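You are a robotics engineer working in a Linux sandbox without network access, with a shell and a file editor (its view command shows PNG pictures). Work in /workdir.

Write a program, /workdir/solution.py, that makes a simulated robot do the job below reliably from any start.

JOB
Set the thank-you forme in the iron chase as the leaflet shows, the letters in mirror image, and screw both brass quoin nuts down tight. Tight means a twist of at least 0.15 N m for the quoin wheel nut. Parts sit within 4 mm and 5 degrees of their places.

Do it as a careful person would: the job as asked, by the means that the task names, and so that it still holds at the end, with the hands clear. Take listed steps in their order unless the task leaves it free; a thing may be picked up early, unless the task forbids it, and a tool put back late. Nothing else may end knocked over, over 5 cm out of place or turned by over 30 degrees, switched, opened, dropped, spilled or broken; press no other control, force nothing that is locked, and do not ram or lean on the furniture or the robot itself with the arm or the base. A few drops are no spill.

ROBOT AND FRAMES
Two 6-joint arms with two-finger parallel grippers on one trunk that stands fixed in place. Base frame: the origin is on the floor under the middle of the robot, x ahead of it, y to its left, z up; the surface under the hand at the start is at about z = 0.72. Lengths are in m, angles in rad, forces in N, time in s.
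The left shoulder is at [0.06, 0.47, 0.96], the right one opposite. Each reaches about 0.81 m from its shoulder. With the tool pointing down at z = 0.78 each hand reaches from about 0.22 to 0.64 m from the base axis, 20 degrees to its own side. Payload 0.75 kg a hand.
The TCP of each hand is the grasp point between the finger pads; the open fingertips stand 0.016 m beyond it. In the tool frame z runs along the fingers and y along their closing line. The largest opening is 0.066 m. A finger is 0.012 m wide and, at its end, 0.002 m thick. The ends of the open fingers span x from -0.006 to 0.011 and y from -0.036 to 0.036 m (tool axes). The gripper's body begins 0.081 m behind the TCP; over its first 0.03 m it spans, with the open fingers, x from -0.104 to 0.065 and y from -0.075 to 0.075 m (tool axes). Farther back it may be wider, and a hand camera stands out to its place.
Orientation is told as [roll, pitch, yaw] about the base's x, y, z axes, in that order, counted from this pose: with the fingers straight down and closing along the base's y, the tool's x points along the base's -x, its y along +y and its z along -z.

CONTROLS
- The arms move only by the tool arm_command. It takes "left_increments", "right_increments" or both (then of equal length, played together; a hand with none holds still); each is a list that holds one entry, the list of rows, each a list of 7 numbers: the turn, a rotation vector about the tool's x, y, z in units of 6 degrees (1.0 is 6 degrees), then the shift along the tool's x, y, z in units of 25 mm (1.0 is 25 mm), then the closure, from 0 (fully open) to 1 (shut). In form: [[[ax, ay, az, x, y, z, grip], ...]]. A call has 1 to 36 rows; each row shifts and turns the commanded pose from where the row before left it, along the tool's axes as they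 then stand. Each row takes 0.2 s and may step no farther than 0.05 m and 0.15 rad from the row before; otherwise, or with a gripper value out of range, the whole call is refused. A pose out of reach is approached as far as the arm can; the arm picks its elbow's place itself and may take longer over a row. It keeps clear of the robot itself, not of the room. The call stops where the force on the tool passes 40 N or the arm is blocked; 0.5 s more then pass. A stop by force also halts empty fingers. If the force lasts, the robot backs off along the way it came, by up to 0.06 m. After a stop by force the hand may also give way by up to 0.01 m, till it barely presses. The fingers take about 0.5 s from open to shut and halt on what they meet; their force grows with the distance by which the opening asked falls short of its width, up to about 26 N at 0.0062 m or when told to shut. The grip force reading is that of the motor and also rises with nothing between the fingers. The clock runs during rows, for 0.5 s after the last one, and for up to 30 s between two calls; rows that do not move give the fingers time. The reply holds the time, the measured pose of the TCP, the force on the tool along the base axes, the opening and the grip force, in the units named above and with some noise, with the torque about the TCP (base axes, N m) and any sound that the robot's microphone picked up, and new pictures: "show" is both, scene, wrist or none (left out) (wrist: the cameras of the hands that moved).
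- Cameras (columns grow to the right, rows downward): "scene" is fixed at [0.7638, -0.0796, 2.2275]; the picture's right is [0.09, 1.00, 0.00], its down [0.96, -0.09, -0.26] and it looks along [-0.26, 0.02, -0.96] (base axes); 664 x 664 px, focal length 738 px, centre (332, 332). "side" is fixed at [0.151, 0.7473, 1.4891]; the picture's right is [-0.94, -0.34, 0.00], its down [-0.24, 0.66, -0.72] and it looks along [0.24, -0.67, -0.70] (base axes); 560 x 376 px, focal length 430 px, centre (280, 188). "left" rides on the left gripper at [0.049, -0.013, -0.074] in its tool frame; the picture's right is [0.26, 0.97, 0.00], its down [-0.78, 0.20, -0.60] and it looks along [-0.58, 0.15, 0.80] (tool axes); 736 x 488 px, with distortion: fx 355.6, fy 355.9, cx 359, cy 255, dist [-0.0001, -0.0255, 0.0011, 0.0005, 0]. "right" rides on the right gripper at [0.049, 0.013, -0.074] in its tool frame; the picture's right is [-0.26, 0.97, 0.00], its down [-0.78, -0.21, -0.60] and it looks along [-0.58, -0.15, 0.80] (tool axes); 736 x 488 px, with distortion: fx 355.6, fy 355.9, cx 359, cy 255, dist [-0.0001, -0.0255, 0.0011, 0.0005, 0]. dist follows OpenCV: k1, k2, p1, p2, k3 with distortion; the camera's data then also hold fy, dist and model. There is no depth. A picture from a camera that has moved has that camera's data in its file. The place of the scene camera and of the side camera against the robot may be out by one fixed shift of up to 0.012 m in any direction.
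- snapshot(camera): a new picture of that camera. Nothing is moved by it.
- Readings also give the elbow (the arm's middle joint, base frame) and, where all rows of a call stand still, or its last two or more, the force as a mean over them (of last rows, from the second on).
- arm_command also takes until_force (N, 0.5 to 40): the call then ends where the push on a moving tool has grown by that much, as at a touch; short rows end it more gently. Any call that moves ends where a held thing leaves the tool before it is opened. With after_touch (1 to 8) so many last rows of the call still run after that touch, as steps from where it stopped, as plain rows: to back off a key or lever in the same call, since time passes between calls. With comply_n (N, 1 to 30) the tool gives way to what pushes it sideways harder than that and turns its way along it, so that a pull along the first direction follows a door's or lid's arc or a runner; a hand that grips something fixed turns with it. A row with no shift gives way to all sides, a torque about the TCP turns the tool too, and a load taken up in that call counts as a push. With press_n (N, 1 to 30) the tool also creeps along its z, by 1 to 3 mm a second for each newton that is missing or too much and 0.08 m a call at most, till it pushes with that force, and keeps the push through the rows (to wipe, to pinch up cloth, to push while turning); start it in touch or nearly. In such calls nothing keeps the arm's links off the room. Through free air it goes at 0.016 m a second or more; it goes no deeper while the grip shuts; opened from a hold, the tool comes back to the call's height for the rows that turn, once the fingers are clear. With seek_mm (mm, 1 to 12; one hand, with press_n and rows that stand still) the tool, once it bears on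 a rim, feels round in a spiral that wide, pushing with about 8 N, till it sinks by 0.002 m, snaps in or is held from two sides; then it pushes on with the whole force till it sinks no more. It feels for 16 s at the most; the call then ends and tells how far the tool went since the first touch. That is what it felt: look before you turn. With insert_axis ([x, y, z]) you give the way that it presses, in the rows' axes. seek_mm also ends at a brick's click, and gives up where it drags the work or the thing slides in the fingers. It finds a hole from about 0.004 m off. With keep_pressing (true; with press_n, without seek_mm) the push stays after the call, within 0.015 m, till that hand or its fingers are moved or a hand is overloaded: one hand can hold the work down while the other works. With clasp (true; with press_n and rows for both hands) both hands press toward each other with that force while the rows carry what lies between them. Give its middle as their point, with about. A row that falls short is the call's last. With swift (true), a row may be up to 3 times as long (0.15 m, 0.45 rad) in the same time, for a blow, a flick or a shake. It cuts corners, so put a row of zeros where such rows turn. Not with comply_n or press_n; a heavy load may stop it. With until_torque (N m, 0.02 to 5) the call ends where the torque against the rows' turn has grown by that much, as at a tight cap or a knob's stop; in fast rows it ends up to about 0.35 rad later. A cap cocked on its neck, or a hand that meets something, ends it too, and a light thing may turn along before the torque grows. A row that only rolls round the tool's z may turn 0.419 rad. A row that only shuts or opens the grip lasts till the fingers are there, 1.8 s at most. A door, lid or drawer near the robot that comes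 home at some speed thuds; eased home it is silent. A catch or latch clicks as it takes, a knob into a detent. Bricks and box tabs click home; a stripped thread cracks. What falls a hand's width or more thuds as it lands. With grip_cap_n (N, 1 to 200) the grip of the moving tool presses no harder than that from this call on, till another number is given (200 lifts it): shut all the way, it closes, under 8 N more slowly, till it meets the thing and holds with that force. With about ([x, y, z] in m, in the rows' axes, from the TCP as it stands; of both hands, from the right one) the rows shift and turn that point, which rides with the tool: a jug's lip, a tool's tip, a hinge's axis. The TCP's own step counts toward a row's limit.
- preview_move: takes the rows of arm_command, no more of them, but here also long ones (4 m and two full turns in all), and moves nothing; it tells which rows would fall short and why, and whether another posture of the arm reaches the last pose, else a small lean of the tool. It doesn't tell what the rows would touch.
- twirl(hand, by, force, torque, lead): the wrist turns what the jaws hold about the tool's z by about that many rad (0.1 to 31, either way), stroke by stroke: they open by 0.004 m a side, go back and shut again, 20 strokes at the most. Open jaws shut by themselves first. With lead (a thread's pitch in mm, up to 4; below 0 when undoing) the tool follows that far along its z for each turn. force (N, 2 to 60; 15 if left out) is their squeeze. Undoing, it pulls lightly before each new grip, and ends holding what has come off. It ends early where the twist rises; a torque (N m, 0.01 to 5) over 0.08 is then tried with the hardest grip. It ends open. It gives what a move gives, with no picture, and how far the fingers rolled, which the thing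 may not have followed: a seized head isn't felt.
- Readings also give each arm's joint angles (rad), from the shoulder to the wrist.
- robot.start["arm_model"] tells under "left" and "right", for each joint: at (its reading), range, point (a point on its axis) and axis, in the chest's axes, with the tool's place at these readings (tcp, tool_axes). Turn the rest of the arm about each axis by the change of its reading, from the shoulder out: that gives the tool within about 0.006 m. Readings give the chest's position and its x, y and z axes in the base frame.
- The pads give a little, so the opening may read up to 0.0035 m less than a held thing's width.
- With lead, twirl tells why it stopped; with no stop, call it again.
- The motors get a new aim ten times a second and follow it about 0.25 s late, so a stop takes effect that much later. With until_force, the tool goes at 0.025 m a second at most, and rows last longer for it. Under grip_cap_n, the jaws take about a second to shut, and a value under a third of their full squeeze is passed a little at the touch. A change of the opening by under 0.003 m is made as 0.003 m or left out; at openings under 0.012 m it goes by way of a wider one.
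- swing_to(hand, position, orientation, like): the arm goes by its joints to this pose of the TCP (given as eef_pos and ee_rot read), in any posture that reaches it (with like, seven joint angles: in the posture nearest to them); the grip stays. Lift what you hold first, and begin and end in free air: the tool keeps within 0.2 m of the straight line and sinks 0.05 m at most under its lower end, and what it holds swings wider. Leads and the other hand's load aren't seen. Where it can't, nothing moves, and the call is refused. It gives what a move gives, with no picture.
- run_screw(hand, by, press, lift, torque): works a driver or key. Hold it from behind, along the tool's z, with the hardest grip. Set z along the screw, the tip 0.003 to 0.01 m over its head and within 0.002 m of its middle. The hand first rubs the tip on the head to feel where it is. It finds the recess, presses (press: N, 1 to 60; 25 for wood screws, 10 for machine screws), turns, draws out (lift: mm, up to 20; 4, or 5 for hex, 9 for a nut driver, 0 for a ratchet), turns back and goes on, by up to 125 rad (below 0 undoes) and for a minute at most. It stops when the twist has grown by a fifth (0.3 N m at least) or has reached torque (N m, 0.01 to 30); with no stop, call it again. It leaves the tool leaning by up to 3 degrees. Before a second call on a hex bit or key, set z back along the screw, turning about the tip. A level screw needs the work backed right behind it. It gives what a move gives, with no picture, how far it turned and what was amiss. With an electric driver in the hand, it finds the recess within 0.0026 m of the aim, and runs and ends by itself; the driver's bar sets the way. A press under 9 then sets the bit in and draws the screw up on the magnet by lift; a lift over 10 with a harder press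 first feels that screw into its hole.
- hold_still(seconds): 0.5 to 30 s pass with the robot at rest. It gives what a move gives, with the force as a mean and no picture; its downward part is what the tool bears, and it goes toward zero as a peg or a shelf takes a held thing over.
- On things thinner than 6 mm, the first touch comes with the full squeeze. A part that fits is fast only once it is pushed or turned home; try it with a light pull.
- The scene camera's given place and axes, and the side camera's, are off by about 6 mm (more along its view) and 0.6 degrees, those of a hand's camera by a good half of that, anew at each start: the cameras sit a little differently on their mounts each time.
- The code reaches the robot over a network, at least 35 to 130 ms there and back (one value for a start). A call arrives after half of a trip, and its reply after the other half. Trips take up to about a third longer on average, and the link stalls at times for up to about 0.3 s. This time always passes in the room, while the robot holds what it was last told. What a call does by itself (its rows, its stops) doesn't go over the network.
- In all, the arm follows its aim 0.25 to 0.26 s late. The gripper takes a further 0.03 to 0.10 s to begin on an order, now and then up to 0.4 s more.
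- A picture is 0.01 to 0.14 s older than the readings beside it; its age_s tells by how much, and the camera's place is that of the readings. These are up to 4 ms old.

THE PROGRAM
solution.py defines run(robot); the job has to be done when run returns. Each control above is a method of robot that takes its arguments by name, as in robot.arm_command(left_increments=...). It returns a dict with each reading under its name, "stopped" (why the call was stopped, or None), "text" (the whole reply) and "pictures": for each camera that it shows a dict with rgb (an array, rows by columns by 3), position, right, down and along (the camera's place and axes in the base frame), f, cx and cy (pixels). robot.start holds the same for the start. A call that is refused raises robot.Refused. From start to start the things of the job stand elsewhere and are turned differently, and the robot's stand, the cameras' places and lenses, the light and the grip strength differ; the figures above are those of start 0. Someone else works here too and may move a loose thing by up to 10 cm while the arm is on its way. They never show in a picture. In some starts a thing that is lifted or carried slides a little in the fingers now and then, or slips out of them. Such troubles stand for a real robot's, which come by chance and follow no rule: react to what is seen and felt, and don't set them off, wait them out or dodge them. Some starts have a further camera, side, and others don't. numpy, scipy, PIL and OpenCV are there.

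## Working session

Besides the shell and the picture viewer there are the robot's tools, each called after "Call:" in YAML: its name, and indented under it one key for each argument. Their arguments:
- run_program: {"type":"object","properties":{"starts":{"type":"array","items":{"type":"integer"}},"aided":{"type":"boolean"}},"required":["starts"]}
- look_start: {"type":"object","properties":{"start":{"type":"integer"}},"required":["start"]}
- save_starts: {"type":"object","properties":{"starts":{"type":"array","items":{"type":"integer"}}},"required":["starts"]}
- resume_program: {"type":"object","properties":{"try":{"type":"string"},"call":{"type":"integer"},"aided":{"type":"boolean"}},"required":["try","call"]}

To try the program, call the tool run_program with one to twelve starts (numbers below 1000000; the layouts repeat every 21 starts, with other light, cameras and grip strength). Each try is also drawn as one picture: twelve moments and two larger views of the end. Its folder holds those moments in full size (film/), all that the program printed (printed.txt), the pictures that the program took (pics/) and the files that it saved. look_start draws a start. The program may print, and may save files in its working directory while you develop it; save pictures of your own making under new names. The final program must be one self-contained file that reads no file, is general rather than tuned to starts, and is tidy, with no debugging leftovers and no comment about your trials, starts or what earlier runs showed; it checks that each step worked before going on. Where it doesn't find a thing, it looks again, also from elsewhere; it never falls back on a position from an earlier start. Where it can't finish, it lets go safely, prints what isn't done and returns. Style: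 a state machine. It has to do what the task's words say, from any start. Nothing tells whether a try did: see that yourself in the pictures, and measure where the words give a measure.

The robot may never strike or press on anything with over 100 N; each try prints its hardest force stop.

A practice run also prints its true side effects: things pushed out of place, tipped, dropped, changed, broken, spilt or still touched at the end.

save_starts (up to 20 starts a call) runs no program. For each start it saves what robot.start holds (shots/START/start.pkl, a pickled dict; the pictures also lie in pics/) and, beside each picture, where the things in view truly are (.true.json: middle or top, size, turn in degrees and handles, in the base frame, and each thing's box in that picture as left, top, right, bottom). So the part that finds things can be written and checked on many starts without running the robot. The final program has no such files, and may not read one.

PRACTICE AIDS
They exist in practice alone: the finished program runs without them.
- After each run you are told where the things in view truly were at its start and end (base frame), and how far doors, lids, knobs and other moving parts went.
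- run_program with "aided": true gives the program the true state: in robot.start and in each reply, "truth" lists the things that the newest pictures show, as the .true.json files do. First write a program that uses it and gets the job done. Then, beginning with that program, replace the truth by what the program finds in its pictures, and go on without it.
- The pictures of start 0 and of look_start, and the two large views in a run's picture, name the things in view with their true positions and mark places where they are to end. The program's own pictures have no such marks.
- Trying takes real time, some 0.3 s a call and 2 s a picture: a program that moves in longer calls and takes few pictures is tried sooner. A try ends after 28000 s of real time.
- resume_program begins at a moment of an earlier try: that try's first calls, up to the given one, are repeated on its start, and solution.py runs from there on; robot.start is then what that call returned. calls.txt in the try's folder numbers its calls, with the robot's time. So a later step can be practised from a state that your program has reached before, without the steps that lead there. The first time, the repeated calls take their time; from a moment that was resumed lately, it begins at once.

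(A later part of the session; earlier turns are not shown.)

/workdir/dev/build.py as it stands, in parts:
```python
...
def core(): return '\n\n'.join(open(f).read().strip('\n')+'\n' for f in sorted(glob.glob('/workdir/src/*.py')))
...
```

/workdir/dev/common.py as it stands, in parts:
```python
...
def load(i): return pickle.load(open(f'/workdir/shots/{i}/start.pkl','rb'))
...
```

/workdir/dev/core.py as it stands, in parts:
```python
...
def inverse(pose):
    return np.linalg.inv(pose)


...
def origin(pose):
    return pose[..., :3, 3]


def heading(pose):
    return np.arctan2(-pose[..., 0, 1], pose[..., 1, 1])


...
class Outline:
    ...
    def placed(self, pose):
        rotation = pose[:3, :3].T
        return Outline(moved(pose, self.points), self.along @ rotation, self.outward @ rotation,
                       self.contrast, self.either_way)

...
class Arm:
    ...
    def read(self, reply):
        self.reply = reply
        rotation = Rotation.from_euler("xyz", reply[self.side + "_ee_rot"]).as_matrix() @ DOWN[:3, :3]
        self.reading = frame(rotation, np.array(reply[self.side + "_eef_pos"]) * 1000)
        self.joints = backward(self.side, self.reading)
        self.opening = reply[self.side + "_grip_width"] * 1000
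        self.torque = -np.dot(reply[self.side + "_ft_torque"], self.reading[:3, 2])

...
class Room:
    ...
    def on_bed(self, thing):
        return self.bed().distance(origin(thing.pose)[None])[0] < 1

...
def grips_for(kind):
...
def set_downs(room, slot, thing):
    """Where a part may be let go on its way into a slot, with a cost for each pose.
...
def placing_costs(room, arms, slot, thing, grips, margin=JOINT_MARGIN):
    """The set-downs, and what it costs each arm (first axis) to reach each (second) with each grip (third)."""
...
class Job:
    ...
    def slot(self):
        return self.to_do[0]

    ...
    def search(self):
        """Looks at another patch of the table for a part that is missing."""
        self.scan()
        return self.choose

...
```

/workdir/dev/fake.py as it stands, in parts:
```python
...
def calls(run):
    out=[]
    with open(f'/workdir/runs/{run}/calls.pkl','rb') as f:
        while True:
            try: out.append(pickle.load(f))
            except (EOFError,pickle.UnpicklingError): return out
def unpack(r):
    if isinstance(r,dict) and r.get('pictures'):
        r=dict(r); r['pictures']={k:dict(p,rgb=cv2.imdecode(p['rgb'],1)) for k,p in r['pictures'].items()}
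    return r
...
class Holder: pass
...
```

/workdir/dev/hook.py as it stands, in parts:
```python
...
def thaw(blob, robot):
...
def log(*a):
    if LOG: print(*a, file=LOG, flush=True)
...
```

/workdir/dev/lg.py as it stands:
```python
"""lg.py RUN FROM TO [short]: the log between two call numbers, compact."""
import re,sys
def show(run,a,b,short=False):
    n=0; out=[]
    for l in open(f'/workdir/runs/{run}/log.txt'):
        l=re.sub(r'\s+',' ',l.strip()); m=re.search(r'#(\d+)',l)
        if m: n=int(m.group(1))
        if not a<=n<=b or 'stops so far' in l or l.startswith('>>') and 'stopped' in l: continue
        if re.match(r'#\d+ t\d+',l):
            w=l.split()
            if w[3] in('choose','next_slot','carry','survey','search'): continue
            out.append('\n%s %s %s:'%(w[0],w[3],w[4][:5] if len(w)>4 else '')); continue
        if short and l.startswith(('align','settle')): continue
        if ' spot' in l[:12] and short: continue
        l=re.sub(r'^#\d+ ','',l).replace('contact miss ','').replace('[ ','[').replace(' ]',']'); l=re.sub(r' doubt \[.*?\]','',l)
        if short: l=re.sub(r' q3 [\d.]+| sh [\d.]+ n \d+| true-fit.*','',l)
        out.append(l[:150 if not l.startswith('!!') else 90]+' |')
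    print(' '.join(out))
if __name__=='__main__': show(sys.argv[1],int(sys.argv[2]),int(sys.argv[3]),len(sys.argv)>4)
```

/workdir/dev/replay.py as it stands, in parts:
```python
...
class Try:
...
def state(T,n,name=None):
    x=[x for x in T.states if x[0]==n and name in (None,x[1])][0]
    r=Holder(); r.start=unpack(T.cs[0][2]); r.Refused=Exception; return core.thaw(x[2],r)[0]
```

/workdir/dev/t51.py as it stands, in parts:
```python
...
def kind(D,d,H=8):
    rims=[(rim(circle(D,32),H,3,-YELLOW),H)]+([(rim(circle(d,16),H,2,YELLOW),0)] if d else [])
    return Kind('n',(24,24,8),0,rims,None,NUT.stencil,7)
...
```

```bash
cd /workdir/dev; cat replay.py | head -70; cat t72.py; python lg.py 024_start0 900 1100 s | cut -c1-420
```

```text
"""Helpers to look into a recorded try."""
from fake import *
import core,viz,io,zlib,sys
src=open('/workdir/dev/hook.py').read(); exec(src[:src.index('LOG = None')],core.__dict__)
np.set_printoptions(precision=1,suppress=True,linewidth=200)
class Try:
    def __init__(s,run):
        s.run=run; s.cs=calls(run); s.states=[]
        with open(f'/workdir/runs/{run}/states.pkl','rb') as f:
            while True:
                try: s.states.append(pickle.load(f))
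                except EOFError: break
    def job(s,n,after=False):
        """The job as it entered the state in which call n was made (or the next state)."""
        k=max(i for i,x in enumerate(s.states) if x[0]<n)+after
        r=Holder(); r.start=unpack(s.cs[0][2]); r.Refused=Exception; return core.thaw(s.states[k][2],r)[0]
    def view(s,n,job=None):
        job=job or s.job(n); rep=unpack(s.cs[n][2]); side=list(rep['pictures'])[0]; a=[x for x in job.arms if x.side==side][0]
        a.read(rep); a.drift=np.eye(4); job.arm=a; return job,a.view_of(rep['pictures'][side])
    def blob(s,n,name=None):
        import base64
        x=[x for x in s.states if x[0]==n and name in (None,x[1])][-1]; return x[1],base64.b64encode(x[2]).decode()
def edges_pic(v,shape,pose,blockers=(),reach=4,im=None,s=1):
    im=viz.pic(v,s) if im is None else im; o=visible_outline(v,shape,pose,blockers).placed(pose)
    if len(o.points):
        px,nr,ok=v.edges(o,reach); p=v.project(o.points); good=ok&(length(px-p)<1.4); viz.dots(im,p[good],(0,255,0),s,1); viz.dots(im,p[~good],(255,0,0),s,1)
    return im
def state(T,n,name=None):
    x=[x for x in T.states if x[0]==n and name in (None,x[1])][0]
    r=Holder(); r.start=unpack(T.cs[0][2]); r.Refused=Exception; return core.thaw(x[2],r)[0]
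"""t72.py RUN:CALL...: the plan for a grasp state, with shoves."""
from replay import *
from core import *
import time
def tilt(P): return round(np.degrees(np.arccos(min(1,abs(P[2,2])))))
def show(j):
    t=j.thing
    for k in range(4):
        t0=time.time(); p=plan_transfer(j.room,j.arms,j.slot,t); t1=time.time()
        print('  ',t.kind.name,origin(t.pose),round(np.degrees(heading(t.pose))),'r',min(round(length((origin(t.pose)-s)[:2])) for s in SHOULDERS.values()),'plan',p and (p.arm.side,'awk %.1f'%p.awkwardness,tilt(p.grip),tilt(p.skew),round(np.degrees(heading(p.skew))),p.staged,origin(p.target),origin(hovering((p.pose@p.skew@p.grip)[None])[0]-p.pose@p.skew@p.grip)),'%.1fs'%(t1-t0))
        if p and p.awkwardness<=AWKWARD: break
        s=plan_shove(j.room,j.arms,t); print('   shove',s and (s.arm.side,s.opening,tilt(s.start),tip_of(s.start),tip_of(s.end),origin(s.outcome),'q3 %.2f'%s.arm.joints_for(s.start)[2]),'%.1fs'%(time.time()-t1))
        if not s: break
        t.pose=s.outcome
if __name__=='__main__':
  for a in sys.argv[1:]:
    run,n=a.split(':'); T=Try(run); j=state(T,int(n),'grasp'); print(a); j.room.edge=-700; show(j)

#903 grasp wide: plan awk 3.0 left tilt 25 tip [-1.9 0. 3.6] w 27 staged 279.0 0.0 720.0 67.5d | near wide furniture moved [-1.2 -0.7 -0.2 0. 0. -0.] | [0.4 0.5 -0.6] F [-3.1 6.3 4.1] tq -0.07 op 38.9 | in hand [1.3 0. -0.4 -0.1 -0.2 -0.2] open 25.9 | in hand [0. -0. -0. -0. -0. -0.] open 25.9 | 
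#914 stage wide: in hand [0. -0. 0.1 -0. -0. -0.] open 25.9 | [0.2 0.2 0.6] F [-3.1 4.7 3.2] tq -0.08 op 25.9 | 
#918 inspect wide: 
#921 grasp wide: plan awk 1.5 left tilt 0 tip [0. 0. 3.] w 27 staged 279.0 0.0 720.0 112.5d | near wide furniture moved [0.2 -0.2 -0.1 0. 0. 0.1] | [-0.6 1.4 -2.5] F [-4.5 8.4 3.8] tq -0.03 op 38.9 | in hand [0.8 -0. -0.3 -0.1 -0.1 0.] open 25.9 | in hand [0. -0. -0.1 -0. -0.1 -0.] open 25.9 | 
#933 stage wide: in hand [0.1 0.1 -0.1 -0. -0.1 0.] open 25.9 | [-0. -0.5 0.5] F [-3.1 6.9 2.9] tq -0.01 op 25.9 | 
#937 inspect wide: 
#940 grasp wide: plan awk 2.6 right tilt 0 tip [-51.2 0. 3.] w 27 staged 279.0 0.0 720.0 90.0d | near wide furniture moved [3.1 0.3 -0.4 -0. -0. 0.1] | [0.7 -0.2 0.9] F [-2. -3.7 4.1] tq -0.01 op 38.9 | in hand [1. -0. -0.8 0. 1. 0.4] open 25.9 | in hand [0.1 -0. -0.3 -0. -0.2 -0.] open 25.9 | 
#953 stage wide: in hand [0. -0. -0.2 -0. -0.1 0.] open 25.9 | [0.5 -1.7 -0.2] F [-2.1 -5.9 2.9] tq 0.03 op 25.9 | 
#957 inspect wide: 
#961 grasp wide: plan awk 3.6 right tilt 25 tip [-23.7 0. 3.6] w 27 staged 279.0 0.0 720.0 112.5d | near wide furniture moved [-2.7 0.3 -0.6 0. -0. -0.1] | [-0.3 -2. -0.9] F [-2.8 -3.3 4.1] tq 0.07 op 38.9 | in hand [2.2 0. -1. 0.2 0. 0.3] open 25.9 | in hand [0. 0. -0.2 0.1 -0.1 0.] open 25.9 | 
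#974 stage wide: in hand [0.1 -0. -0. 0.1 0. -0.] open 25.9 | [1. -1.2 0.2] F [-3.8 -3.3 4.] tq 0.07 op 25.9 | 
#978 inspect wide: 
#982 grasp wide: plan awk 2.7 right tilt 0 tip [-51.2 0. 3.] w 27 staged 279.0 0.0 720.0 90.0d | near wide furniture moved [0.8 0.2 -0.2 -0. -0. -0.2] | [0.2 -0.3 0.1] F [-2.4 -6.3 4.2] tq -0.00 op 38.9 | in hand [0.7 0.1 -0.7 0.1 -0.3 0.3] open 25.9 | in hand [0.1 -0. -0.3 0.1 -0.7 0.1] open 25.9 | 
#994 stage wide: in hand [0.1 0. -0.1 0. 0.2 0.] open 25.9 | [-0.4 -2. -0.1] F [-2.8 -4.6 3.3] tq 0.00 op 25.9 | 
#998 inspect wide: 
#1002 grasp wide: plan awk 3.7 left tilt 13 tip [50.3 0. 3.] w 27 staged 279.0 0.0 720.0 90.0d | near wide furniture moved [0.1 -0.3 -0.1 -0. 0. -0.1] | [-0. -0.3 0.3] F [-3.7 5.5 4.3] tq 0.05 op 38.9 | in hand [-0.2 -0.1 -0.2 -0. -0.1 0.1] open 25.9 | in hand [0.1 0.1 -0.3 -0. 0.1 0.] open 25.9 | 
#1013 stage wide: in hand [0.1 0. -0.1 -0. 0.1 0.1] open 25.9 | [-0.8 -0.6 0.] F [-4. 6. 4.9] tq -0.07 op 25.9 | 
#1017 inspect wide: 
#1021 grasp wide: plan awk 4.0 left tilt 0 tip [64. 0. 3.] w 27 staged 279.0 0.0 720.0 67.5d | near wide furniture moved [-0.6 -0.5 -0.3 0. -0. 0.] | [0.1 0.6 -0.4] F [-2.4 5.5 3.9] tq -0.02 op 38.9 | in hand [0.6 -0.1 -0.2 -0.1 -0. 0.1] open 25.9 | in hand [0.1 0.1 -0.4 -0.1 -0.2 -0.] open 25.9 | 
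#1032 stage wide: in hand [0.1 -0. -0.1 -0. -0. -0.] open 25.9 | [2.5 -3.6 1.7] F [0. 0.4 2.] tq -0.00 op 25.9 | 
#1036 inspect wide: 
#1039 grasp wide: plan awk 3.1 left tilt 6 tip [51.6 0. 3.] w 27 staged 279.0 0.0 720.0 67.5d | near wide furniture moved [0.4 -0.7 -0.1 -0. 0. -0.1] | [0.7 -0.1 0.3] F [-2.9 6.1 3.3] tq 0.05 op 38.9 | in hand [-0.3 -0.1 -0.4 -0. -0.1 -0.6] open 26.0 | in hand [0. 0. -0.2 0. -0.2 -0.] open 25.9 | 
#1052 stage wide: in hand [0. 0. -0. 0. -0.1 -0.] open 25.9 | [-0.4 0.8 0.1] F [-4.5 8.2 3.2] tq 0.00 op 25.9 | 
#1056 inspect wide: 
#1059 grasp wide: plan awk 3.3 left tilt 13 tip [50.3 0. 3.] w 27 staged 279.0 0.0 720.0 90.0d | near wide furniture moved [-0.7 -0.1 -0.1 0. -0. 0.2] | [-0. 0.6 -0.3] F [-3.5 6.4 3.2] tq -0.04 op 38.9 | in hand [1.1 -0.1 -0.2 -0.1 -0.2 0.4] open 25.9 | in hand [0.1 0. -0.2 -0. -0.1 -0.] open 25.9 | 
#1070 stage wide: in hand [0.1 0.1 -0.1 -0. -0. 0.] open 25.9 | [-1.1 0.8 0.6] F [-4. 6.4 3.5] tq -0.11 op 25.9 | 
#1074 inspect wide: 
#1077 grasp wide: plan awk 4.6 left tilt 13 tip [-64.9 0. 3.] w 27 staged 279.0 0.0 720.0 112.5d | near wide furniture moved [0.2 -0.2 -0.1 0. -0. 0.2] | [0.6 -1.4 1.1] F [0.1 -0.8 3.7] tq -0.05 op 38.9 | in hand [-0. -0.1 -0.4 -0.1 -0.2 0.] open 25.9 | in hand [0. -0. -0.1 -0. -0.2 -0.1] open 25.9 | 
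#1088 stage wide: in hand [0. 0. -0.1 -0. -0.1 0.] open 25.9 | [-0.3 1. -0.1] F [-4.2 10. 3.3] tq 0.05 op 25.9 | 
#1092 inspect wide: 
#1095 grasp wide: plan awk 3.6 right tilt 25 tip [27.5 0. 3.6] w 27 staged 279.0 0.0 720.0 90.0d | near wide furniture moved [-2.7 1.1 -0.3 0. 0. -0.2] |
```

```bash
cd /workdir; cat src/70_room.py src/60_parts.py src/62_tracking.py
```

```text
# ------------------------------------------------- the room and ways through it

TABLE_TOP = Box(shift(500, 0, TABLE - 50), (2000, 2000, 50))
STAND_FRONT, STAND_FOOT, STAND_TOP = 177.0, 766.0, 838.0
STAND = ([Box(shift(STAND_FRONT - 200, 0, STAND_FOOT), (400, 1400, STAND_TOP - STAND_FOOT))]
         + [Box(shift(x, y, 830), (150, 150, 190)) for x, y, _ in SHOULDERS.values()])
UNDER_STAND = Box(shift(STAND_FRONT - 200, 0, 0), (400, 1400, STAND_TOP))


def find_edge(view):
    """How far to the right a view of the whole table shows it bare."""
    x, y = np.meshgrid(np.arange(380, 760, 4), np.arange(-300, -800, -2), indexing="ij")
    points = np.stack([x, y, np.full_like(x, TABLE)], -1)
    shades, seen = np.log(view.colours(points) + 10), view.sees(points)
    shades -= np.median(shades[y > -SURE_TABLE], 0)
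    bare = seen & (np.ptp(shades, axis=-1) < 0.12) & (np.abs(shades[..., 1]) < 0.5)
    return y[0, (bare.sum(0) < np.maximum(seen.sum(0) / 4, 5)) & (y[0] < -SURE_TABLE)].max(initial=y.min())


def clearance(points, boxes, most=40.0):
    """The least distance of each set of points (last but one axis) from the boxes, up to most."""
    least = np.full(points.shape[:-2], float(most))
    middles = np.einsum("...ij->...j", points) / points.shape[-2]
    radii = length(points - middles[..., None, :]).max(-1)
    for box in boxes:
        near = box.distance(middles.reshape(-1, 3)).reshape(radii.shape) - radii < least
        if near.any():
            least[near] = np.minimum(least[near], box.distance(points[near]).min(-1))
    return least


class Room:
    """What is known to stand on the table."""

    def __init__(self):
        self.chase = None
        self.leaflet = leaflet_box(shift(560, 0, TABLE), 1600)
        self.edge = -SURE_TABLE
        self.loose = []
        self.placed = {}
        self.taken = []
        self.tried = []

    def walls(self):
        thick = (OUTSIDE[0] - INSIDE[0]) / 2
        x, y = (np.array(INSIDE) + thick) / 2
        return ([Box(self.chase @ shift(side * x, 0, 0), (thick, OUTSIDE[1], WALL)) for side in (1, -1)]
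                + [Box(self.chase @ shift(0, side * y, 0), (OUTSIDE[0], thick, WALL)) for side in (1, -1)])

    def studs(self):
        return [Box(self.chase @ shift(*stud, 0), STUD) for stud in STUDS]

    def bed(self):
        return Box(raised(self.chase, TABLE - BED), (*PLATE, BED - TABLE))

    def counter(self):
        """The counter beside the table's right edge, and the trays on it."""
        return [Box(shift(700, self.edge - gap - 200, TABLE), (1000, 400, high)) for gap, high in ((0, 72), (30, 108))]

    def on_bed(self, thing):
        return self.bed().distance(origin(thing.pose)[None])[0] < 1

    def boxes(self, *left_out):
        return [thing.box for thing in self.loose + list(self.placed.values()) if thing not in left_out]

    def supports(self):
        """What a part may come to lie on."""
        return [self.bed()] + self.walls() + self.studs() + self.boxes()

    def blockers(self, *left_out):
        """What may hide a thing."""
        return STAND + [self.leaflet] + ([] if self.chase is None else self.walls() + self.studs()) + self.boxes(*left_out)

    def obstacles(self, *left_out):
        """What a part has to keep clear of."""
        return self.blockers(*left_out) + self.counter()

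    def hazards(self, *left_out):
        """What a hand that comes from above has to keep clear of."""
        return self.obstacles(*left_out) + [self.bed(), UNDER_STAND]

    def distrust(self, hands):
        """A cost for hand poses that are much like those that have failed."""
        return sum(6 * np.exp(-(length(tip_of(hands) - tip_of(tried)) / 30) ** 2
                              - 10 * (3 - (hands[..., :3, :3] * tried[:3, :3]).sum((-1, -2)))) for tried in self.tried)

    def forget(self, thing):
        self.loose = [other for other in self.loose if other is not thing]
        self.placed = {slot: other for slot, other in self.placed.items() if other is not thing}

    def spot(self, view):
        """Brings the loose things up to date with a view; gives its spotter and what it found."""
        spotter = Spotter(view, self.blockers(*self.loose))
        spotter.match_table(self.edge)
        found = [new for new in spotter.things(self.bed()) if not any(
            old.kind is not new.kind and old.score > new.score + 0.1 and old.overlaps(new) for old in self.loose)]
        self.loose = found + [old for old in self.loose
                              if not any(old.overlaps(new) for new in found) and not spotter.misses(old, self.bed())]
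        self.edge = min([self.edge] + [thing.box.surface(50)[:, 1].min() - 10 for thing in found if thing.score > 0.6])
        return spotter, found

    def retrieve(self, view, fallen):
        """The best match for a part that has come to rest near this pose, on the table or on what stands there."""
        kind, supports = fallen.kind, self.supports()
        alike = [thing for thing in self.loose + list(self.placed.values()) if thing.kind.tint == kind.tint]
        Spotter(view, self.blockers()).match_table(self.edge)
        best = Thing(kind, fallen.pose)
        for floor in (TABLE, TABLE + 13, TABLE + 26):
            spotter = Spotter(view, STAND + [self.leaflet], floor)
            for rough, margin in itertools.product(spotter.candidates(kind), (1, 4)):
                pose = rough.pose
                if length(origin(pose - fallen.pose)[:2]) > 130:
                    continue
                for reaches in ((14, 10, 7), (7, 5, 4)):
                    for _ in range(2):
                        rest = resting(kind, pose, supports, margin)
                        pose = along_sight(view, kind, frame(rest[:3, :3], origin(pose)), origin(rest)[2])
                    found = fit_pose([view], kind.shape, pose, [kind.size[0] / 25 + 2, 4, 0.5, 0.01, 0.005, 0.08 * bool(kind.period)],
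                                     reaches, supports)
                    pose = found.pose
                thing = spotter.rated(kind, found)
                thing.score -= 0.5 * any(thing.coincides(other, view) for other in alike)
                best = max(best, thing, key=lambda match: match.score)
        return best

    def route(self, arm, end):
        """The lowest clear way to a pose: up, across and down. On its way a stretched arm may dip."""
        points, boxes = arm.extent(), self.obstacles(arm.load) + [TABLE_TOP]
        start, best = arm.pose, None
        haste = min(1, length(origin(end - start)[:2]) / 80)
        heights = tip_of(start)[2], tip_of(end)[2]
        detours = sorted(itertools.product(range(0, 260, 12), (0, -50, 50, -120)), key=lambda way: way[0] + abs(way[1]) / 3)
        for rise, bulge in detours:
            first, last = (raised(pose, max(0, min(heights) + rise - z)) for pose, z in zip((start, end), heights))
            across = sweep(arm.side, first, last, np.linspace(0, 1, 40), bulge)
            if arm.slack(across)[1:-1].min() < min(0.01, arm.slack(start)):
                continue
            wanted = np.minimum(10, 3 + 0.25 * np.minimum(*(length(origin(across - pose)) for pose in (start, end))))
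            dips = haste * np.interp(arm.joints_for(across)[:, 2], [0.7, 1.5], [20, 6])
            spare = (clearance(moved(raised(across, -dips), points), boxes, 12) - wanted).min()
            if best is None or spare > best[0] + 0.5:
                best = spare, first, last, bulge
            if spare >= 0:
                break
        if best is None:
            raise Setback("no way to the pose")
        _, first, last, bulge = best
        legs = [sweep(arm.side, first, last, eased(first, last, 22 if arm.load else 30), bulge)]
        if origin(first - start)[2] > 1:
            legs.insert(0, straight(start, first, eased(start, first, 20)))
        if origin(last - end)[2] > 1:
            legs.append(straight(last, end, eased(last, end, 20)))
        return np.concatenate(legs)

    def viewpoint(self, arm, sights, distance, facing=None, slant=0.0):
        """A pose from which the arm's camera has these points in clear view, from about that slant.

        Facing tells how far the hand is turned from pointing away from its shoulder; left out, it turns little.
        """
        target = sights.mean(0)
        away = np.arctan2(*(target - SHOULDERS[arm.side])[1::-1])
        turns = span(2.4, 0.3) if facing is None else facing + span(0.25, 0.25)
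        yaw, lean, roll, far = grid(away + turns, span(0.9, 0.1), span(0.6, 0.15), [1.0, 1.2, 1.5])
        poses = hand_pose(0, 0, 0, yaw, lean, roll)
        camera = poses @ arm.mount
        ray = camera[:, :3, :3] @ [0, -0.34, 0.94]
        poses[:, :3, 3] += target - ray * (distance * far)[:, None] - origin(camera)
        cost = (np.arccos(-ray[:, 2]) - slant) ** 2 + 0.3 * roll ** 2 + 0.5 * (far - 1)
        cost += 0.02 * wrap(yaw - heading(arm.pose)) ** 2 * (facing is None)
        poses, cost = (values[arm.slack(poses) > 0.08] for values in (poses, cost))
        cost += 1 - arm.blank.sees(moved(inverse(poses), sights)).mean(1)
        cost += 3 * (STAND[0].crossed(origin(poses @ arm.mount), sights) < 1).mean(1)
        for pose in poses[np.argsort(cost)[:300]]:
            placed = moved(pose, hand_points(FULL_OPENING))
            if placed[:, 2].min() > TABLE + 45 and clearance(placed[None], self.obstacles())[0] > 18:
                return pose
        return None
# --------------------------------------------------------------- the parts

def mirrored(half):
    return np.r_[half, np.multiply(half, [-1, 1])[::-1]]


def half_turned(half):
    return np.r_[half, np.negative(half)]


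def quartered(quarter):
    return mirrored(np.r_[quarter, np.multiply(quarter, [1, -1])[::-1]])


# For each block its width, then its face's outline and holes as seen from above: (right, up), clockwise.
GLYPHS = {
    "T": (25, mirrored([(10.5, 18.7), (10.5, 12.3), (3.2, 12.3), (3.2, -18.7)])),
    "H": (30, quartered([(6.6, 3.2), (6.6, 18.7), (12.9, 18.7)])),
    "A": (32, mirrored([(3.5, 18.6), (14.1, -18.6), (7.3, -18.6), (4.7, -10.3)]), mirrored([(0, 6.5), (3.1, -4.9)])),
    "N": (30, half_turned([(-13.2, 18.5), (-7, 18.5), (-7, -6.6), (6.4, 18.5), (13.2, 18.5)])),
    "K": (27, [(-11.5, 18.6), (-4.8, 18.6), (5.3, 3), (5.3, 18.6), (11.5, 18.6), (11.5, -18.6), (5.3, -18.6), (5.3, -3), (1.9, -3),
               (-4.8, -18.6), (-11.5, -18.6), (-2.3, 3.5)]),
    "Y": (28, mirrored([(0, 6.3), (5.2, 18.7), (12.1, 18.7), (3.2, -2.8), (3.2, -18.7)])),
    "O": (31, quartered([(0, 18.6), (6.9, 16.8), (12.3, 11.2), (14, 0)]),
          quartered([(0, 12.3), (3.7, 11.2), (6.8, 8.1), (7.5, 0)])),
    "U": (29, mirrored([(0, -12.2), (3.3, -11.3), (5.5, -8.8), (6.3, -5.7), (6.3, 18.7), (12.6, 18.7), (12.6, -6.3), (10.8, -12.3),
                        (6.4, -16.8), (0, -18.6)])),
    "heart": (28, mirrored([(0, 7), (2.7, 9.2), (5.8, 10), (9.4, 9), (11.7, 6.1), (12.1, 2.7), (11, -0.1),
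                            (0, -12.9)])),
    "E": (24, [(-10, 18.5), (10, 18.5), (10, -18.5), (-10, -18.5), (-10, -12.2), (3.7, -12.2), (3.7, -3.1), (-8, -3.1),
               (-8, 3.1), (3.7, 3.1), (3.7, 12.2), (-10, 12.2)]),
    "L": (23, [(3.1, 18.6), (9.2, 18.6), (9.2, -18.6), (-9.2, -18.6), (-9.2, -12.5), (3.1, -12.5)]),
}
STENCIL_STEP = 0.5
QUOIN_HOLE = 9.4
QUOIN_ENDS = np.array([[88.0, 0, 0], [-88.0, 0, 0]])
NUT_HOLE = 8.4


def stencil_of(*layers):
    """A picture (rows along x) of polygons, each painted with its value over the ones before."""
    half = int(max(length(np.array(polygon)).max() for polygon, _ in layers) / STENCIL_STEP) + 4
    image = np.zeros((2 * half + 1, 2 * half + 1), np.float32)
    for polygon, value in layers:
        cv2.fillPoly(image, [np.round((polygon[:, ::-1] / STENCIL_STEP + half) * 16).astype(np.int32)], value, shift=4)
    return image


class Kind:
    """A kind of part: its size and edges, and a stencil that is 1 where it has its tint and -1 where it has not.

    A tint is the logarithm of red over green and of green over blue, less the table's; without one, dark counts.
    """

    def __init__(self, name, size, period, rims, tint, stencil, stencil_z, body=()):
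        self.name, self.size, self.period, self.rims, self.body = name, size, period, rims, list(body)
        self.tint, self.stencil, self.stencil_z = tint, stencil, stencil_z
        stride = max(2, len(stencil) // 60)
        inner = np.abs(cv2.blur(stencil, (3, 3))) > 0.99
        rows, columns = (axis * stride for axis in np.nonzero(inner[::stride, ::stride]))
        self.spots = np.c_[(np.c_[rows, columns] - len(stencil) // 2) * STENCIL_STEP, np.full(len(rows), stencil_z)]
        self.tinted = stencil[rows, columns] > 0

    def shape(self, eye, whole=False):
        """The edges that show from the eye; whole, also those that need a bare background."""
        outlines = [outline.silhouette(eye, depth) for outline, depth in self.rims + self.body * whole]
        return sum(outlines[1:], outlines[0])

    def kernel(self, yaw, step):
        """The stencil, turned and coarsened, with weights that sum to 1 on the tint and to -1 off it."""
        middle, half = len(self.stencil) // 2, int(len(self.stencil) * STENCIL_STEP / step / 2) + 1
        warp = cv2.getRotationMatrix2D((middle, middle), np.degrees(yaw), STENCIL_STEP / step) + [0, 0, half - middle]
        kernel = cv2.warpAffine(cv2.blur(self.stencil, (3, 3)), warp, (2 * half + 1, 2 * half + 1))
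        on, off = np.maximum(kernel, 0), np.maximum(-kernel, 0)
        return on / on.sum() - off / off.sum()


def block_kind(name, width, face, *holes):
    face, *holes = (np.array(polygon, float)[::-1, ::-1] * [1, -1] for polygon in (face, *holes))
    rims = [(rim(polygon, 23, 2, GREEN), 3) for polygon in [face] + [hole[::-1] for hole in holes]]
    stencil = stencil_of((rectangle(42, width), 1), (face, -1), *((hole, 1) for hole in holes))
    return Kind(name, (42, width, 23), np.pi if name in "HNO" else 2 * np.pi, rims, (0.235, 0.39), stencil, 22,
                [(rim(rectangle(42, width), 20, 2, -YELLOW), 20)])


def bar_kind(name, long, wide, tint, contrast):
    stencil = stencil_of((rectangle(long + 24, wide + 24), -1), (rectangle(long + 8, wide + 8), 0),
                         (rectangle(long, wide), 1))
    return Kind(name, (long, wide, 14), np.pi, [(rim(rectangle(long, wide), 14, 3, -contrast), 14)], tint, stencil, 7)


BLOCKS = {name: block_kind(name, *glyph) for name, glyph in GLYPHS.items()}
WIDE = bar_kind("wide furniture", 144, 27, (0.145, 0.27), YELLOW)
NARROW = bar_kind("narrow furniture", 150, 16, (0.23, 0.14), RED)
REGLET = bar_kind("reglet", 144, 12, (0.8, 0.05), RED)
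QUOIN = Kind("quoin", (176, 26, 14), np.pi,
             [(rim(rectangle(176, 26), 14, 3, BRIGHT, True), 0), (rim(circle(QUOIN_HOLE, 24), 14, 2, BRIGHT), 0)], None,
             stencil_of((circle(24, 16), -1), (circle(13, 16), 0), (circle(8, 16), 1)), 14)
NUT = Kind("nut", (24, 24, 8), 0,
           [(rim(circle(24, 32), 8, 3, -YELLOW), 8), (rim(circle(NUT_HOLE, 16), 8, 2, YELLOW), 0)], (0.18, 0.6),
           stencil_of((circle(44, 16), -1), (circle(32, 16), 0), (circle(23, 16), 1), (circle(11, 16), -1)), 7)
KINDS = [*BLOCKS.values(), WIDE, NARROW, REGLET, QUOIN, NUT]


@dataclass(eq=False)
class Thing:
    kind: Kind
    pose: np.ndarray
    score: float = 0.0

    @property
    def box(self):
        return Box(self.pose, self.kind.size)

    @property
    def lies_flat(self):
        """Whether it lies on the table or on the chase's bed alone."""
        heights = moved(self.pose, np.c_[rectangle(*self.kind.size[:2]), np.zeros(4)])[:, 2]
        return np.ptp(heights) < 3.5 and heights.mean() < BED + 3

    def overlaps(self, other):
        """Whether the two cannot both be where they are taken to be."""
        def reaches(one, two):
            spine = np.outer(np.linspace(-0.5, 0.5, 21), [one.kind.size[0] - one.kind.size[1], 0, 0]) + [0, 0, 4]
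            return two.box.distance(moved(one.pose, spine)).min() < one.kind.size[1] / 4
        return reaches(self, other) or reaches(other, self)

    def coincides(self, other, view):
        """Whether the two would show in much the same place in the view."""
        apart = inverse(other.pose) @ along_sight(view, self.kind, self.pose, origin(other.pose)[2])
        return (np.abs(moved(apart, np.outer([-1, 1], [np.ptp(self.kind.size[:2]) / 4, 0, 0]))[:, :2])
                < np.divide(other.kind.size[:2], 2)).all()


def along_sight(view, kind, pose, z):
    """The pose, moved to the height z so that the part's middle stays in its place in the view."""
    sight = origin(pose @ shift(0, 0, kind.stencil_z)) - view.eye
    return shift(*sight * (z - origin(pose)[2]) / sight[2]) @ pose


def resting(kind, pose, supports, margin):
    """The pose in which a part comes to rest on the boxes under this one. Its rim, so wide, bears on nothing."""
    x, y = grid(*(np.linspace(margin - size / 2, size / 2 - margin, size // 3) for size in kind.size[:2]))
    ground = moved(pose, np.c_[x, y, 0 * x]) * [1, 1, 0] + [0, 0, TABLE]
    falls = np.min([box.crossed(ground + [0, 0, 100], ground[:, None])[:, 0] for box in supports], 0)
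    flat = level(*origin(pose)[:2], TABLE, heading(pose))
    spots = np.c_[np.ones(len(x)), moved(inverse(flat), ground)[:, :2]]
    height, along, across = linprog([1, 0, 0], -spots, 100 * (np.minimum(falls, 1) - 1), bounds=(None, None)).x
    return raised(flat, height) @ turn(1, -np.arctan(along)) @ turn(0, np.arctan(across))


class Spotter:
    """Finds the parts that lie at about one height in one view."""
    STEP = 2.0

    def __init__(self, view, blockers, floor=TABLE):
        self.view, self.blockers, self.floor = view, blockers, floor
        x, y = np.meshgrid(np.arange(126, 820, 4 * self.STEP), np.arange(-780, 740, 4 * self.STEP), indexing="ij")
        points = np.stack([x, y, np.full_like(x, floor + 14)], -1)
        clear = self.clear(points.reshape(-1, 3)).reshape(x.shape)
        left, top, wide, high = cv2.boundingRect(clear.astype(np.uint8))
        steps = np.moveaxis(np.mgrid[:4 * high + 1, :4 * wide + 1, :1], 0, -1)[:, :, 0]
        self.points = points[top, left] * [1, 1, 0] + self.STEP * steps
        self.open = self.clear(self.points.reshape(-1, 3) + [0, 0, floor + 14]).reshape(steps.shape[:2])
        self.in_view, self.maps = points[clear], {}

    def match_table(self, edge):
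        """Takes the table's colour from this view, if enough of it shows."""
        middle = self.in_view[(self.in_view[:, 1] > edge) & (self.in_view[:, 1] < SURE_TABLE)]
        if len(middle) > 100:
            self.view.arm.table_colour = np.median(np.log(self.view.colours(middle) + 10), 0)

    def clear(self, points):
        """Whether these points are in view, near enough and seen steeply enough."""
        way = self.view.eye - points
        return self.view.sees(points, self.blockers) & (length(way) < 450) & (way[:, 2] > 0.65 * length(way))

    def shades(self, points):
        """The tints (as complex numbers) and the lightness at these points."""
        red, green, blue = np.moveaxis(np.log(self.view.colours(points) + 10) - self.view.arm.table_colour, -1, 0)
        return red - green + 1j * (green - blue), green

    def tone(self, kind, points):
        """How far the colours at these points have the kind's tint, from 0 to 1; on a block, 0 is ink."""
        tints, lightness = self.shades(points)
        dark = np.clip(-lightness / 0.8, 0, 1)
        if kind.tint is None:
            return dark
        ratio = tints / complex(*kind.tint)
        tinted = np.minimum(np.abs(ratio), 1) * np.exp(-(np.angle(ratio) / 0.4) ** 2)
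        return 0.5 + (tinted - dark * (1 - tinted) ** 0.5) / 2 if kind.name in BLOCKS else tinted

    def candidates(self, kind):
        """Rough poses at which the kind's stencil fits."""
        if kind.tint not in self.maps:
            tone = self.tone(kind, self.points + [0, 0, self.floor + kind.stencil_z])
            unknown = 0.5 if kind.name in BLOCKS else 0.2
            self.maps[kind.tint] = np.where(self.open, tone, unknown).astype(np.float32)
        tone = self.maps[kind.tint]
        if (tone > 0.7).sum() < 4:
            return []
        yaws = [0.0] if kind in (QUOIN, NUT) else np.arange(0, kind.period - 0.01, np.pi / min(kind.size[0] // 2.3, 45))
        scores = np.array([cv2.filter2D(tone, -1, kind.kernel(yaw, self.STEP)) for yaw in yaws])
        best = scores.max(0)
        peaks = np.argwhere((best == ndimage.maximum_filter(best, 13)) & (best > 0.35))
        things = [Thing(kind, level(*self.points[i, j, :2], self.floor, yaws[scores[:, i, j].argmax()]), best[i, j])
                  for i, j in peaks]
        for thing in things * (kind is QUOIN):
            poses = thing.pose @ turn(2, span(np.pi / 2, 0.015))
            thing.pose = poses[edge_scores(self.view, kind.rims[0][0], poses, 1.5).argmax()]
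        return things

    def on_bare_table(self, thing):
        ring = moved(thing.pose, rim(rectangle(*np.add(thing.kind.size[:2], 16)), 0, 4, BRIGHT).points)
        tints, lightness = self.shades(ring[self.view.sees(ring, self.blockers + [thing.box])])
        return ((np.abs(tints) < 0.17) & (lightness > -0.9)).sum() / max(len(tints), 1)

    def rated(self, kind, found):
        """A fitted thing, with a score from 0 to 1 for how well its edges and its colours match."""
        thing, spots = Thing(kind, found.pose), moved(found.pose, kind.spots)
        clear, tone = self.clear(spots), self.tone(kind, spots)
        on, off = clear & kind.tinted, clear & ~kind.tinted
        in_view = self.clear(moved(found.pose, kind.rims[0][0].points)).mean()
        if min(in_view, on.sum() / kind.tinted.sum()) > (0.55 if kind.size[0] > 100 else 0.85) and off.any():
            thing.score = (tone[on].mean() - tone[off].mean()) * found.share * (0.6 + 0.4 * in_view)
        return thing

    def check(self, rough, bed):
        """The thing, fitted and rated as one that lies flat and free on the table or on the chase's bed."""
        kind, pose = rough.kind, rough.pose
        if bed.distance(origin(pose)[None])[0] < 1:
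            pose = along_sight(self.view, kind, pose, BED)
        spread = [3 if kind is QUOIN else kind.size[0] / 12, 3, 0, 0, 0, 0.08 if kind.period else 0]
        thing = self.rated(kind, fit_pose([self.view], kind.shape, pose, spread, (7, 5, 4), self.blockers))
        thing.score *= min(1, self.on_bare_table(thing) / 0.7)
        return thing

    def misses(self, thing, bed):
        """Whether the thing's place is in full view and the thing is not there."""
        return self.clear(thing.box.surface(15)).all() and self.check(thing, bed).score < 0.1

    def things(self, bed, least=0.35):
        rough = [thing for kind in KINDS for thing in self.candidates(kind)]
        rough = [thing for thing in rough if not any(
            other.kind.tint == thing.kind.tint and other.score > thing.score + 0.12
            and length(origin(other.pose - thing.pose)) < 25 for other in rough)]
        kept = []
        for thing in sorted((self.check(thing, bed) for thing in rough), key=lambda thing: -thing.score):
            if thing.score > least and not any(thing.overlaps(other) for other in kept):
                kept.append(thing)
        return kept
def find_near(view, thing, reach, blockers):
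    """Fits a thing that lies within reach of its last known pose."""
    kind = thing.kind
    outline = visible_outline(view, kind.shape, thing.pose, blockers)
    swing = reach / kind.size[0] * 1.5 * bool(kind.period)
    x, y, yaw = grid(span(reach, 1.2), span(reach, 1.2), span(swing, 2.5 / kind.size[0]))
    poses = thing.pose @ level(x, y, 0, yaw)
    scores = -0.002 * (np.hypot(x, y) + np.abs(yaw) * kind.size[0] / 2)
    if len(outline.points):
        scores += edge_scores(view, outline, poses, 1.0)
    spread = [2, 2, 0.2, 0, 0, 3 / kind.size[0] * bool(kind.period)]
    return fit_pose([view], kind.shape, poses[scores.argmax()], spread, (7, 5, 4), blockers)


def find_in_hand(view, arm, standing=False):
    """Fits the load. While it stands, its height is known; in the air it may have slid down or been pushed about."""
    tip = level(*tip_of(arm.pose), heading(arm.pose))
    held = inverse(tip) @ arm.pose @ arm.in_hand

    def fitted(spread, reaches, sunk=0.0, pivot=0.0):
        return fit([view], lambda eye: arm.load.kind.shape(eye, whole=True),
                   lambda values: [tip @ turn(1, pivot) @ twist(values) @ held],
                   np.array(spread), reaches, np.array([0, 0, -sunk, 0, 0, 0]))

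    def best(fits):
        return max(fits, key=lambda found: found.matched)

    if standing:
        near = fitted([1.5, 0.5, 0.3, 0.005, 0.005, 0.015], (8, 5, 4, 4))
    else:
        near = best(fitted([0.2, 0.3, 1.5, 0.005, 0.03, 0.008], (5, 4, 4), sunk) for sunk in (0, 2.5, 5))
    pivots = [0.0] if standing or near.share > 0.7 else span(0.75, 0.15)
    far = best(fitted([2, 0.7, 1.5, 0.015, 0.04, 0.02], (22, 15, 10, 7, 5, 4), pivot=pivot) for pivot in pivots)
    return far if far.matched > 1.15 * near.matched else near


def centred(in_hand, grip):
    """A part's pose in the hand once the fingers have shut on it, which takes up any error across them."""
    error = untwist(in_hand @ grip)
    return twist(error * [1, 0, 1, 0, 1, 0]) @ inverse(grip)


def find_on_stud(view, seat):
    """Fits a nut that is somewhere on the stud over this seat."""
    return max((fit_pose([view], NUT.shape, raised(seat, height), [0.6, 0.6, 2, 0, 0, 0], (8, 5, 4))
                for height in (0, 3, 6, 9)), key=lambda found: found.matched)
```

```bash
cd /workdir/dev; export OMP_NUM_THREADS=1 OPENBLAS_NUM_THREADS=1; cat > t84.py <<'E'
from replay import *
from core import *
T=Try(sys.argv[1]); j=state(T,int(sys.argv[2]),'grasp'); room=j.room
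C=inverse(room.chase)
print('chase',origin(room.chase),np.degrees(heading(room.chase)))
for s,t in room.placed.items(): print(' placed',t.kind.name,origin(C@t.pose),round(np.degrees(heading(C@t.pose))),'slot',origin(s.pose))
for t in room.loose: print(' loose',t.kind.name,origin(t.pose),origin(C@t.pose),round(np.degrees(heading(C@t.pose))),'%.2f'%t.score)
poses,costs=set_downs(room,j.slot,j.thing); print(len(poses),'slot',origin(j.slot.pose)); print(origin(j.goal-poses)[:,:2].round(1).tolist()[:40])
g=grips_for(j.thing.kind); p,c=placing_costs(room,j.arms,j.slot,j.thing,g); print(c.min((1,2),initial=np.inf))
E
python t84.py 024_start0 1207; grep -n "grasp wide" ../runs/024_start0/log.txt | head -8; grep -n "INSIDE\b.*=\|^STUD" ../src/*.py
```

```text
chase [484.1 -74.7 726. ] 0.2685782866793837
 placed narrow furniture [14.3 94.4 -0.8] 0 slot [13.8 94.1  0. ]
 placed wide furniture [75.1 13.5  0. ] 90 slot [75.3 14.1  0. ]
 placed K [41.  73.  -0.2] 0 slot [40.8 72.6  0. ]
 placed N [41.  44.2 -0. ] 0 slot [40.8 44.1  0. ]
 placed A [40.9 12.9 -0.1] 0 slot [40.8 13.1  0. ]
 placed H [ 41.1 -17.7  -0.6] 0 slot [ 40.8 -17.9   0. ]
 placed T [ 40.9 -45.   -0.2] 0 slot [ 40.8 -45.4   0. ]
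 placed reglet [13.4 12.8 -0.1] 90 slot [13.8 14.1  0. ]
 placed heart [-13.   72.3  -0.2] 0 slot [-13.2  72.1   0. ]
 placed U [-13.   44.1  -0.3] 0 slot [-13.2  43.6   0. ]
 placed O [-13.   14.   -0.5] 0 slot [-13.2  13.6   0. ]
 placed Y [-13.1 -15.5  -0.2] 0 slot [-13.2 -15.9   0. ]
 placed heart [-13.  -43.5  -0.2] 0 slot [-13.2 -43.9   0. ]
 loose wide furniture [279.9   0.  720. ] [-203.8   75.7   -6. ] 67 0.97
 loose nut [286.2 217.2 720. ] [-196.5  292.8   -6. ] 0 0.63
 loose L [437.   -8.4 726. ] [-46.8  66.5   0. ] -91 0.37
 loose L [438.3 -87.7 726. ] [-45.9 -12.8   0. ] -89 0.40
 loose nut [247.5 278.6 720. ] [-235.   354.4   -6. ] 0 0.77
 loose L [551.1 115.  720. ] [ 67.9 189.4  -6. ] 2 0.68
 loose E [398.3 307.1 720. ] [-84.  382.2  -6. ] -2 0.43
 loose quoin [ 655.8 -244.2  720. ] [ 170.9 -170.3   -6. ] 26 0.86
 loose quoin [ 509.  -350.5  720. ] [  23.6 -275.9   -6. ] -90 0.84
 loose narrow furniture [ 647.3 -459.   720. ] [ 161.4 -385.1   -6. ] 121 0.75
0 slot [-47.7  14.1   0. ]
[]
[inf inf]
89:#157 t388 cpu85 grasp wide furniture
644:#751 t1688 cpu227 grasp wide furniture
659:#771 t1732 cpu233 grasp wide furniture
674:#789 t1767 cpu239 grasp wide furniture
689:#808 t1810 cpu245 grasp wide furniture
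704:#828 t1855 cpu250 grasp wide furniture
719:#846 t1889 cpu257 grasp wide furniture
734:#866 t1940 cpu263 grasp wide furniture
../src/50_chase.py:7:INSIDE = (177.6, 204.2)
../src/50_chase.py:12:STUDS = ((-75.1, 13.3), (0.0, -88.2))
../src/50_chase.py:13:STUD = (8.0, 8.0, 22.7)
```

```bash
cd /workdir/dev; export OMP_NUM_THREADS=1 OPENBLAS_NUM_THREADS=1; for r in ../runs/018_* ../runs/023_* ../runs/024_*; do echo -n "$(basename $r): "; python - $r <<'E'
import sys,re
L=open(sys.argv[1]+'/log.txt').read().split('\n'); cur=None; out=[]; slides=[]; n=0
for l in L:
    m=re.match(r'#(\d+) t\d+ cpu\d+ (\w+) (\w*)',l)
    if m: cur=m.groups(); n+=cur[1]=='grasp'
    if l.startswith('!!') and 'left the tool' in l: out.append(cur[2]+'@'+cur[1])
    m=re.search(r'in hand sh [\d.]+ n \d+ \[(.*?)\]',l)
    if m:
        v=[float(x) for x in m.group(1).split()]
        if v[2]<-2.5: slides.append(cur[2][:3])
print(n,'grasps; out',out,'slides',' '.join(slides))
E
done; python lg.py 024_start8 100 135 s
```

```text
018_start0: 28 grasps; out ['narrow@carry'] slides 
018_start1: 25 grasps; out [] slides 
018_start12: 4 grasps; out [] slides nar
018_start14: 31 grasps; out ['quoin@grasp', 'nut@start_nut'] slides T hea nar nar quo
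018_start15: 25 grasps; out [] slides nar Y
018_start16: 9 grasps; out [] slides 
018_start17: 15 grasps; out [] slides nar
018_start3: 15 grasps; out [] slides nar
018_start4: 30 grasps; out [] slides 
018_start5: 22 grasps; out [] slides A nar quo
018_start7: 24 grasps; out [] slides K A nar
018_start8: 25 grasps; out [] slides H nut
023_start10: 28 grasps; out [] slides H Y
023_start11: 21 grasps; out [] slides 
023_start13: 25 grasps; out ['narrow@grasp', 'quoin@carry'] slides nar Y nar nar
023_start16: 24 grasps; out [] slides 
023_start17: 27 grasps; out [] slides quo
023_start18: 24 grasps; out [] slides nar N A H Y nar
023_start19: 25 grasps; out [] slides nar nar
023_start2: 25 grasps; out ['quoin@carry'] slides A
023_start25: 30 grasps; out [] slides 
023_start35: 26 grasps; out ['nut@start_nut'] slides T nut
023_start6: 27 grasps; out [] slides nar nar Y Y
023_start9: 25 grasps; out [] slides 
024_start0: 78 grasps; out ['wide@grasp', 'wide@grasp', 'wide@grasp', 'wide@grasp', 'wide@grasp'] slides U hea hea wid
024_start1: 13 grasps; out [] slides 
024_start14: 22 grasps; out [] slides N H T
024_start15: 4 grasps; out [] slides 
024_start23: 5 grasps; out [] slides 
024_start27: 6 grasps; out ['wide@grasp'] slides 
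024_start3: 5 grasps; out [] slides 
024_start31: 8 grasps; out ['narrow@grasp'] slides 
024_start4: 4 grasps; out [] slides 
024_start5: 7 grasps; out [] slides 
024_start7: 7 grasps; out ['N@carry'] slides K
024_start8: 6 grasps; out [] slides 

#105 inspect narro: 
#108 grasp narro: plan awk 0.1 right tilt 6 tip [0.4 0. 3.] w 16 staged 279.0 80.0 720.0 67.5d | near narrow furniture moved [-0.3 -0.2 -0.1 -0. 0. -0.3] | [-0.3 0.8 0.2] F [-3. 0.7 3.5] tq -0.04 op 28.1 | in hand [0.5 0.3 0. -0. -0. 0.1] open 14.9 | in hand [0. 0. -0. -0. -0.1 -0.] open 14.9 | 
#119 stage narro: in hand [-0. -0.1 0.2 0. 0.1 -0.] open 14.9 | [3. 8.9 20.9] F [-5.7 -12.2 21.7] tq 0.03 op 14.9 | [3.4 9.8 22.] F [1.6 4.6 21.] tq -0.04 op 14.9 | !! #122 stage: something lies on the spot | 
#122 recover narro: delivery staged 311.0 80.0 720.0 67.5d | 
#126 stage narro: in hand [0. 0. 0.6 -0. -1. 0.1] open 14.9 | [0.3 1.2 2.] F [-2. -5.8 5.2] tq -0.02 op 14.9 | 
#130 inspect narro: 
#134 grasp narro: plan awk 0.1 left tilt 6 tip [0.4 0. 3.] w 16 gap [4.9 12.] 487.7 61.8 726.0 0.2d |
```

```bash
cd /workdir/dev; export OMP_NUM_THREADS=1 OPENBLAS_NUM_THREADS=1; cat > t85.py <<'E'
import glob,pickle,os
from replay import *
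from core import *
for d in sorted(glob.glob('/workdir/runs/02[34]_*')):
    seen={}
    st=[]
    with open(d+'/states.pkl','rb') as f:
        while True:
            try: st.append(pickle.load(f))
            except EOFError: break
    start=pickle.load(open(d+'/calls.pkl','rb'))[2]
    r=Holder(); r.start=unpack(start); r.Refused=Exception
    for n,name,blob in st:
        if name not in('grasp','choose'): continue
        j=core.thaw(blob,r)[0]
        for t in j.room.loose:
            if j.room.on_bed(t): seen.setdefault((t.kind.name[:4],round(float(t.score),2)),n)
    print(os.path.basename(d),' '.join('%s:%.2f@%d'%(*k,n) for k,n in seen.items()))
E
time python t85.py
```

```text
023_start10 
023_start11 wide:0.98@223
023_start13 
023_start16 
023_start17 
023_start18 
023_start19 
023_start2 
023_start25 
023_start35 
023_start6 
023_start9 A:0.55@337 A:0.74@341
024_start0 L:0.35@640 L:0.40@846 L:0.36@884 L:0.37@921 L:0.38@1095 L:0.39@1381 L:0.47@1626 L:0.41@1689
024_start1 narr:0.97@173 L:0.36@561 L:0.35@583 L:0.41@610 L:0.39@610 T:0.37@774 T:0.36@818 L:0.38@834 L:0.40@939
024_start14 L:0.37@545 L:0.52@1186 L:0.42@1356 L:0.36@1597
024_start15 narr:0.78@306 narr:0.84@312 narr:0.86@315 narr:0.88@318 narr:0.55@331 narr:0.74@357 narr:0.81@378 narr:0.66@409 narr:0.51@412 narr:0.42@415 narr:0.63@454 narr:0.47@467 narr:0.94@480 narr:0.93@486 narr:0.89@489 narr:0.39@564 narr:0.49@570 narr:0.75@573 quoi:0.38@648 narr:0.92@672 narr:0.96@675 narr:0.83@742
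024_start23 wide:0.94@171
024_start27 
024_start3 L:0.40@381 L:0.48@461 L:0.43@470 L:0.47@511 L:0.46@520 L:0.36@624
024_start31 
024_start4 Y:0.37@397 quoi:0.36@618 L:0.40@712
024_start5 L:0.42@507 L:0.35@732
024_start7 N:0.77@260 L:0.38@436 L:0.40@761
024_start8 T:0.35@386 L:0.35@426 L:0.38@465 L:0.37@719 L:0.39@760
real	0m16.539s
user	0m16.006s
sys	0m0.304s
```

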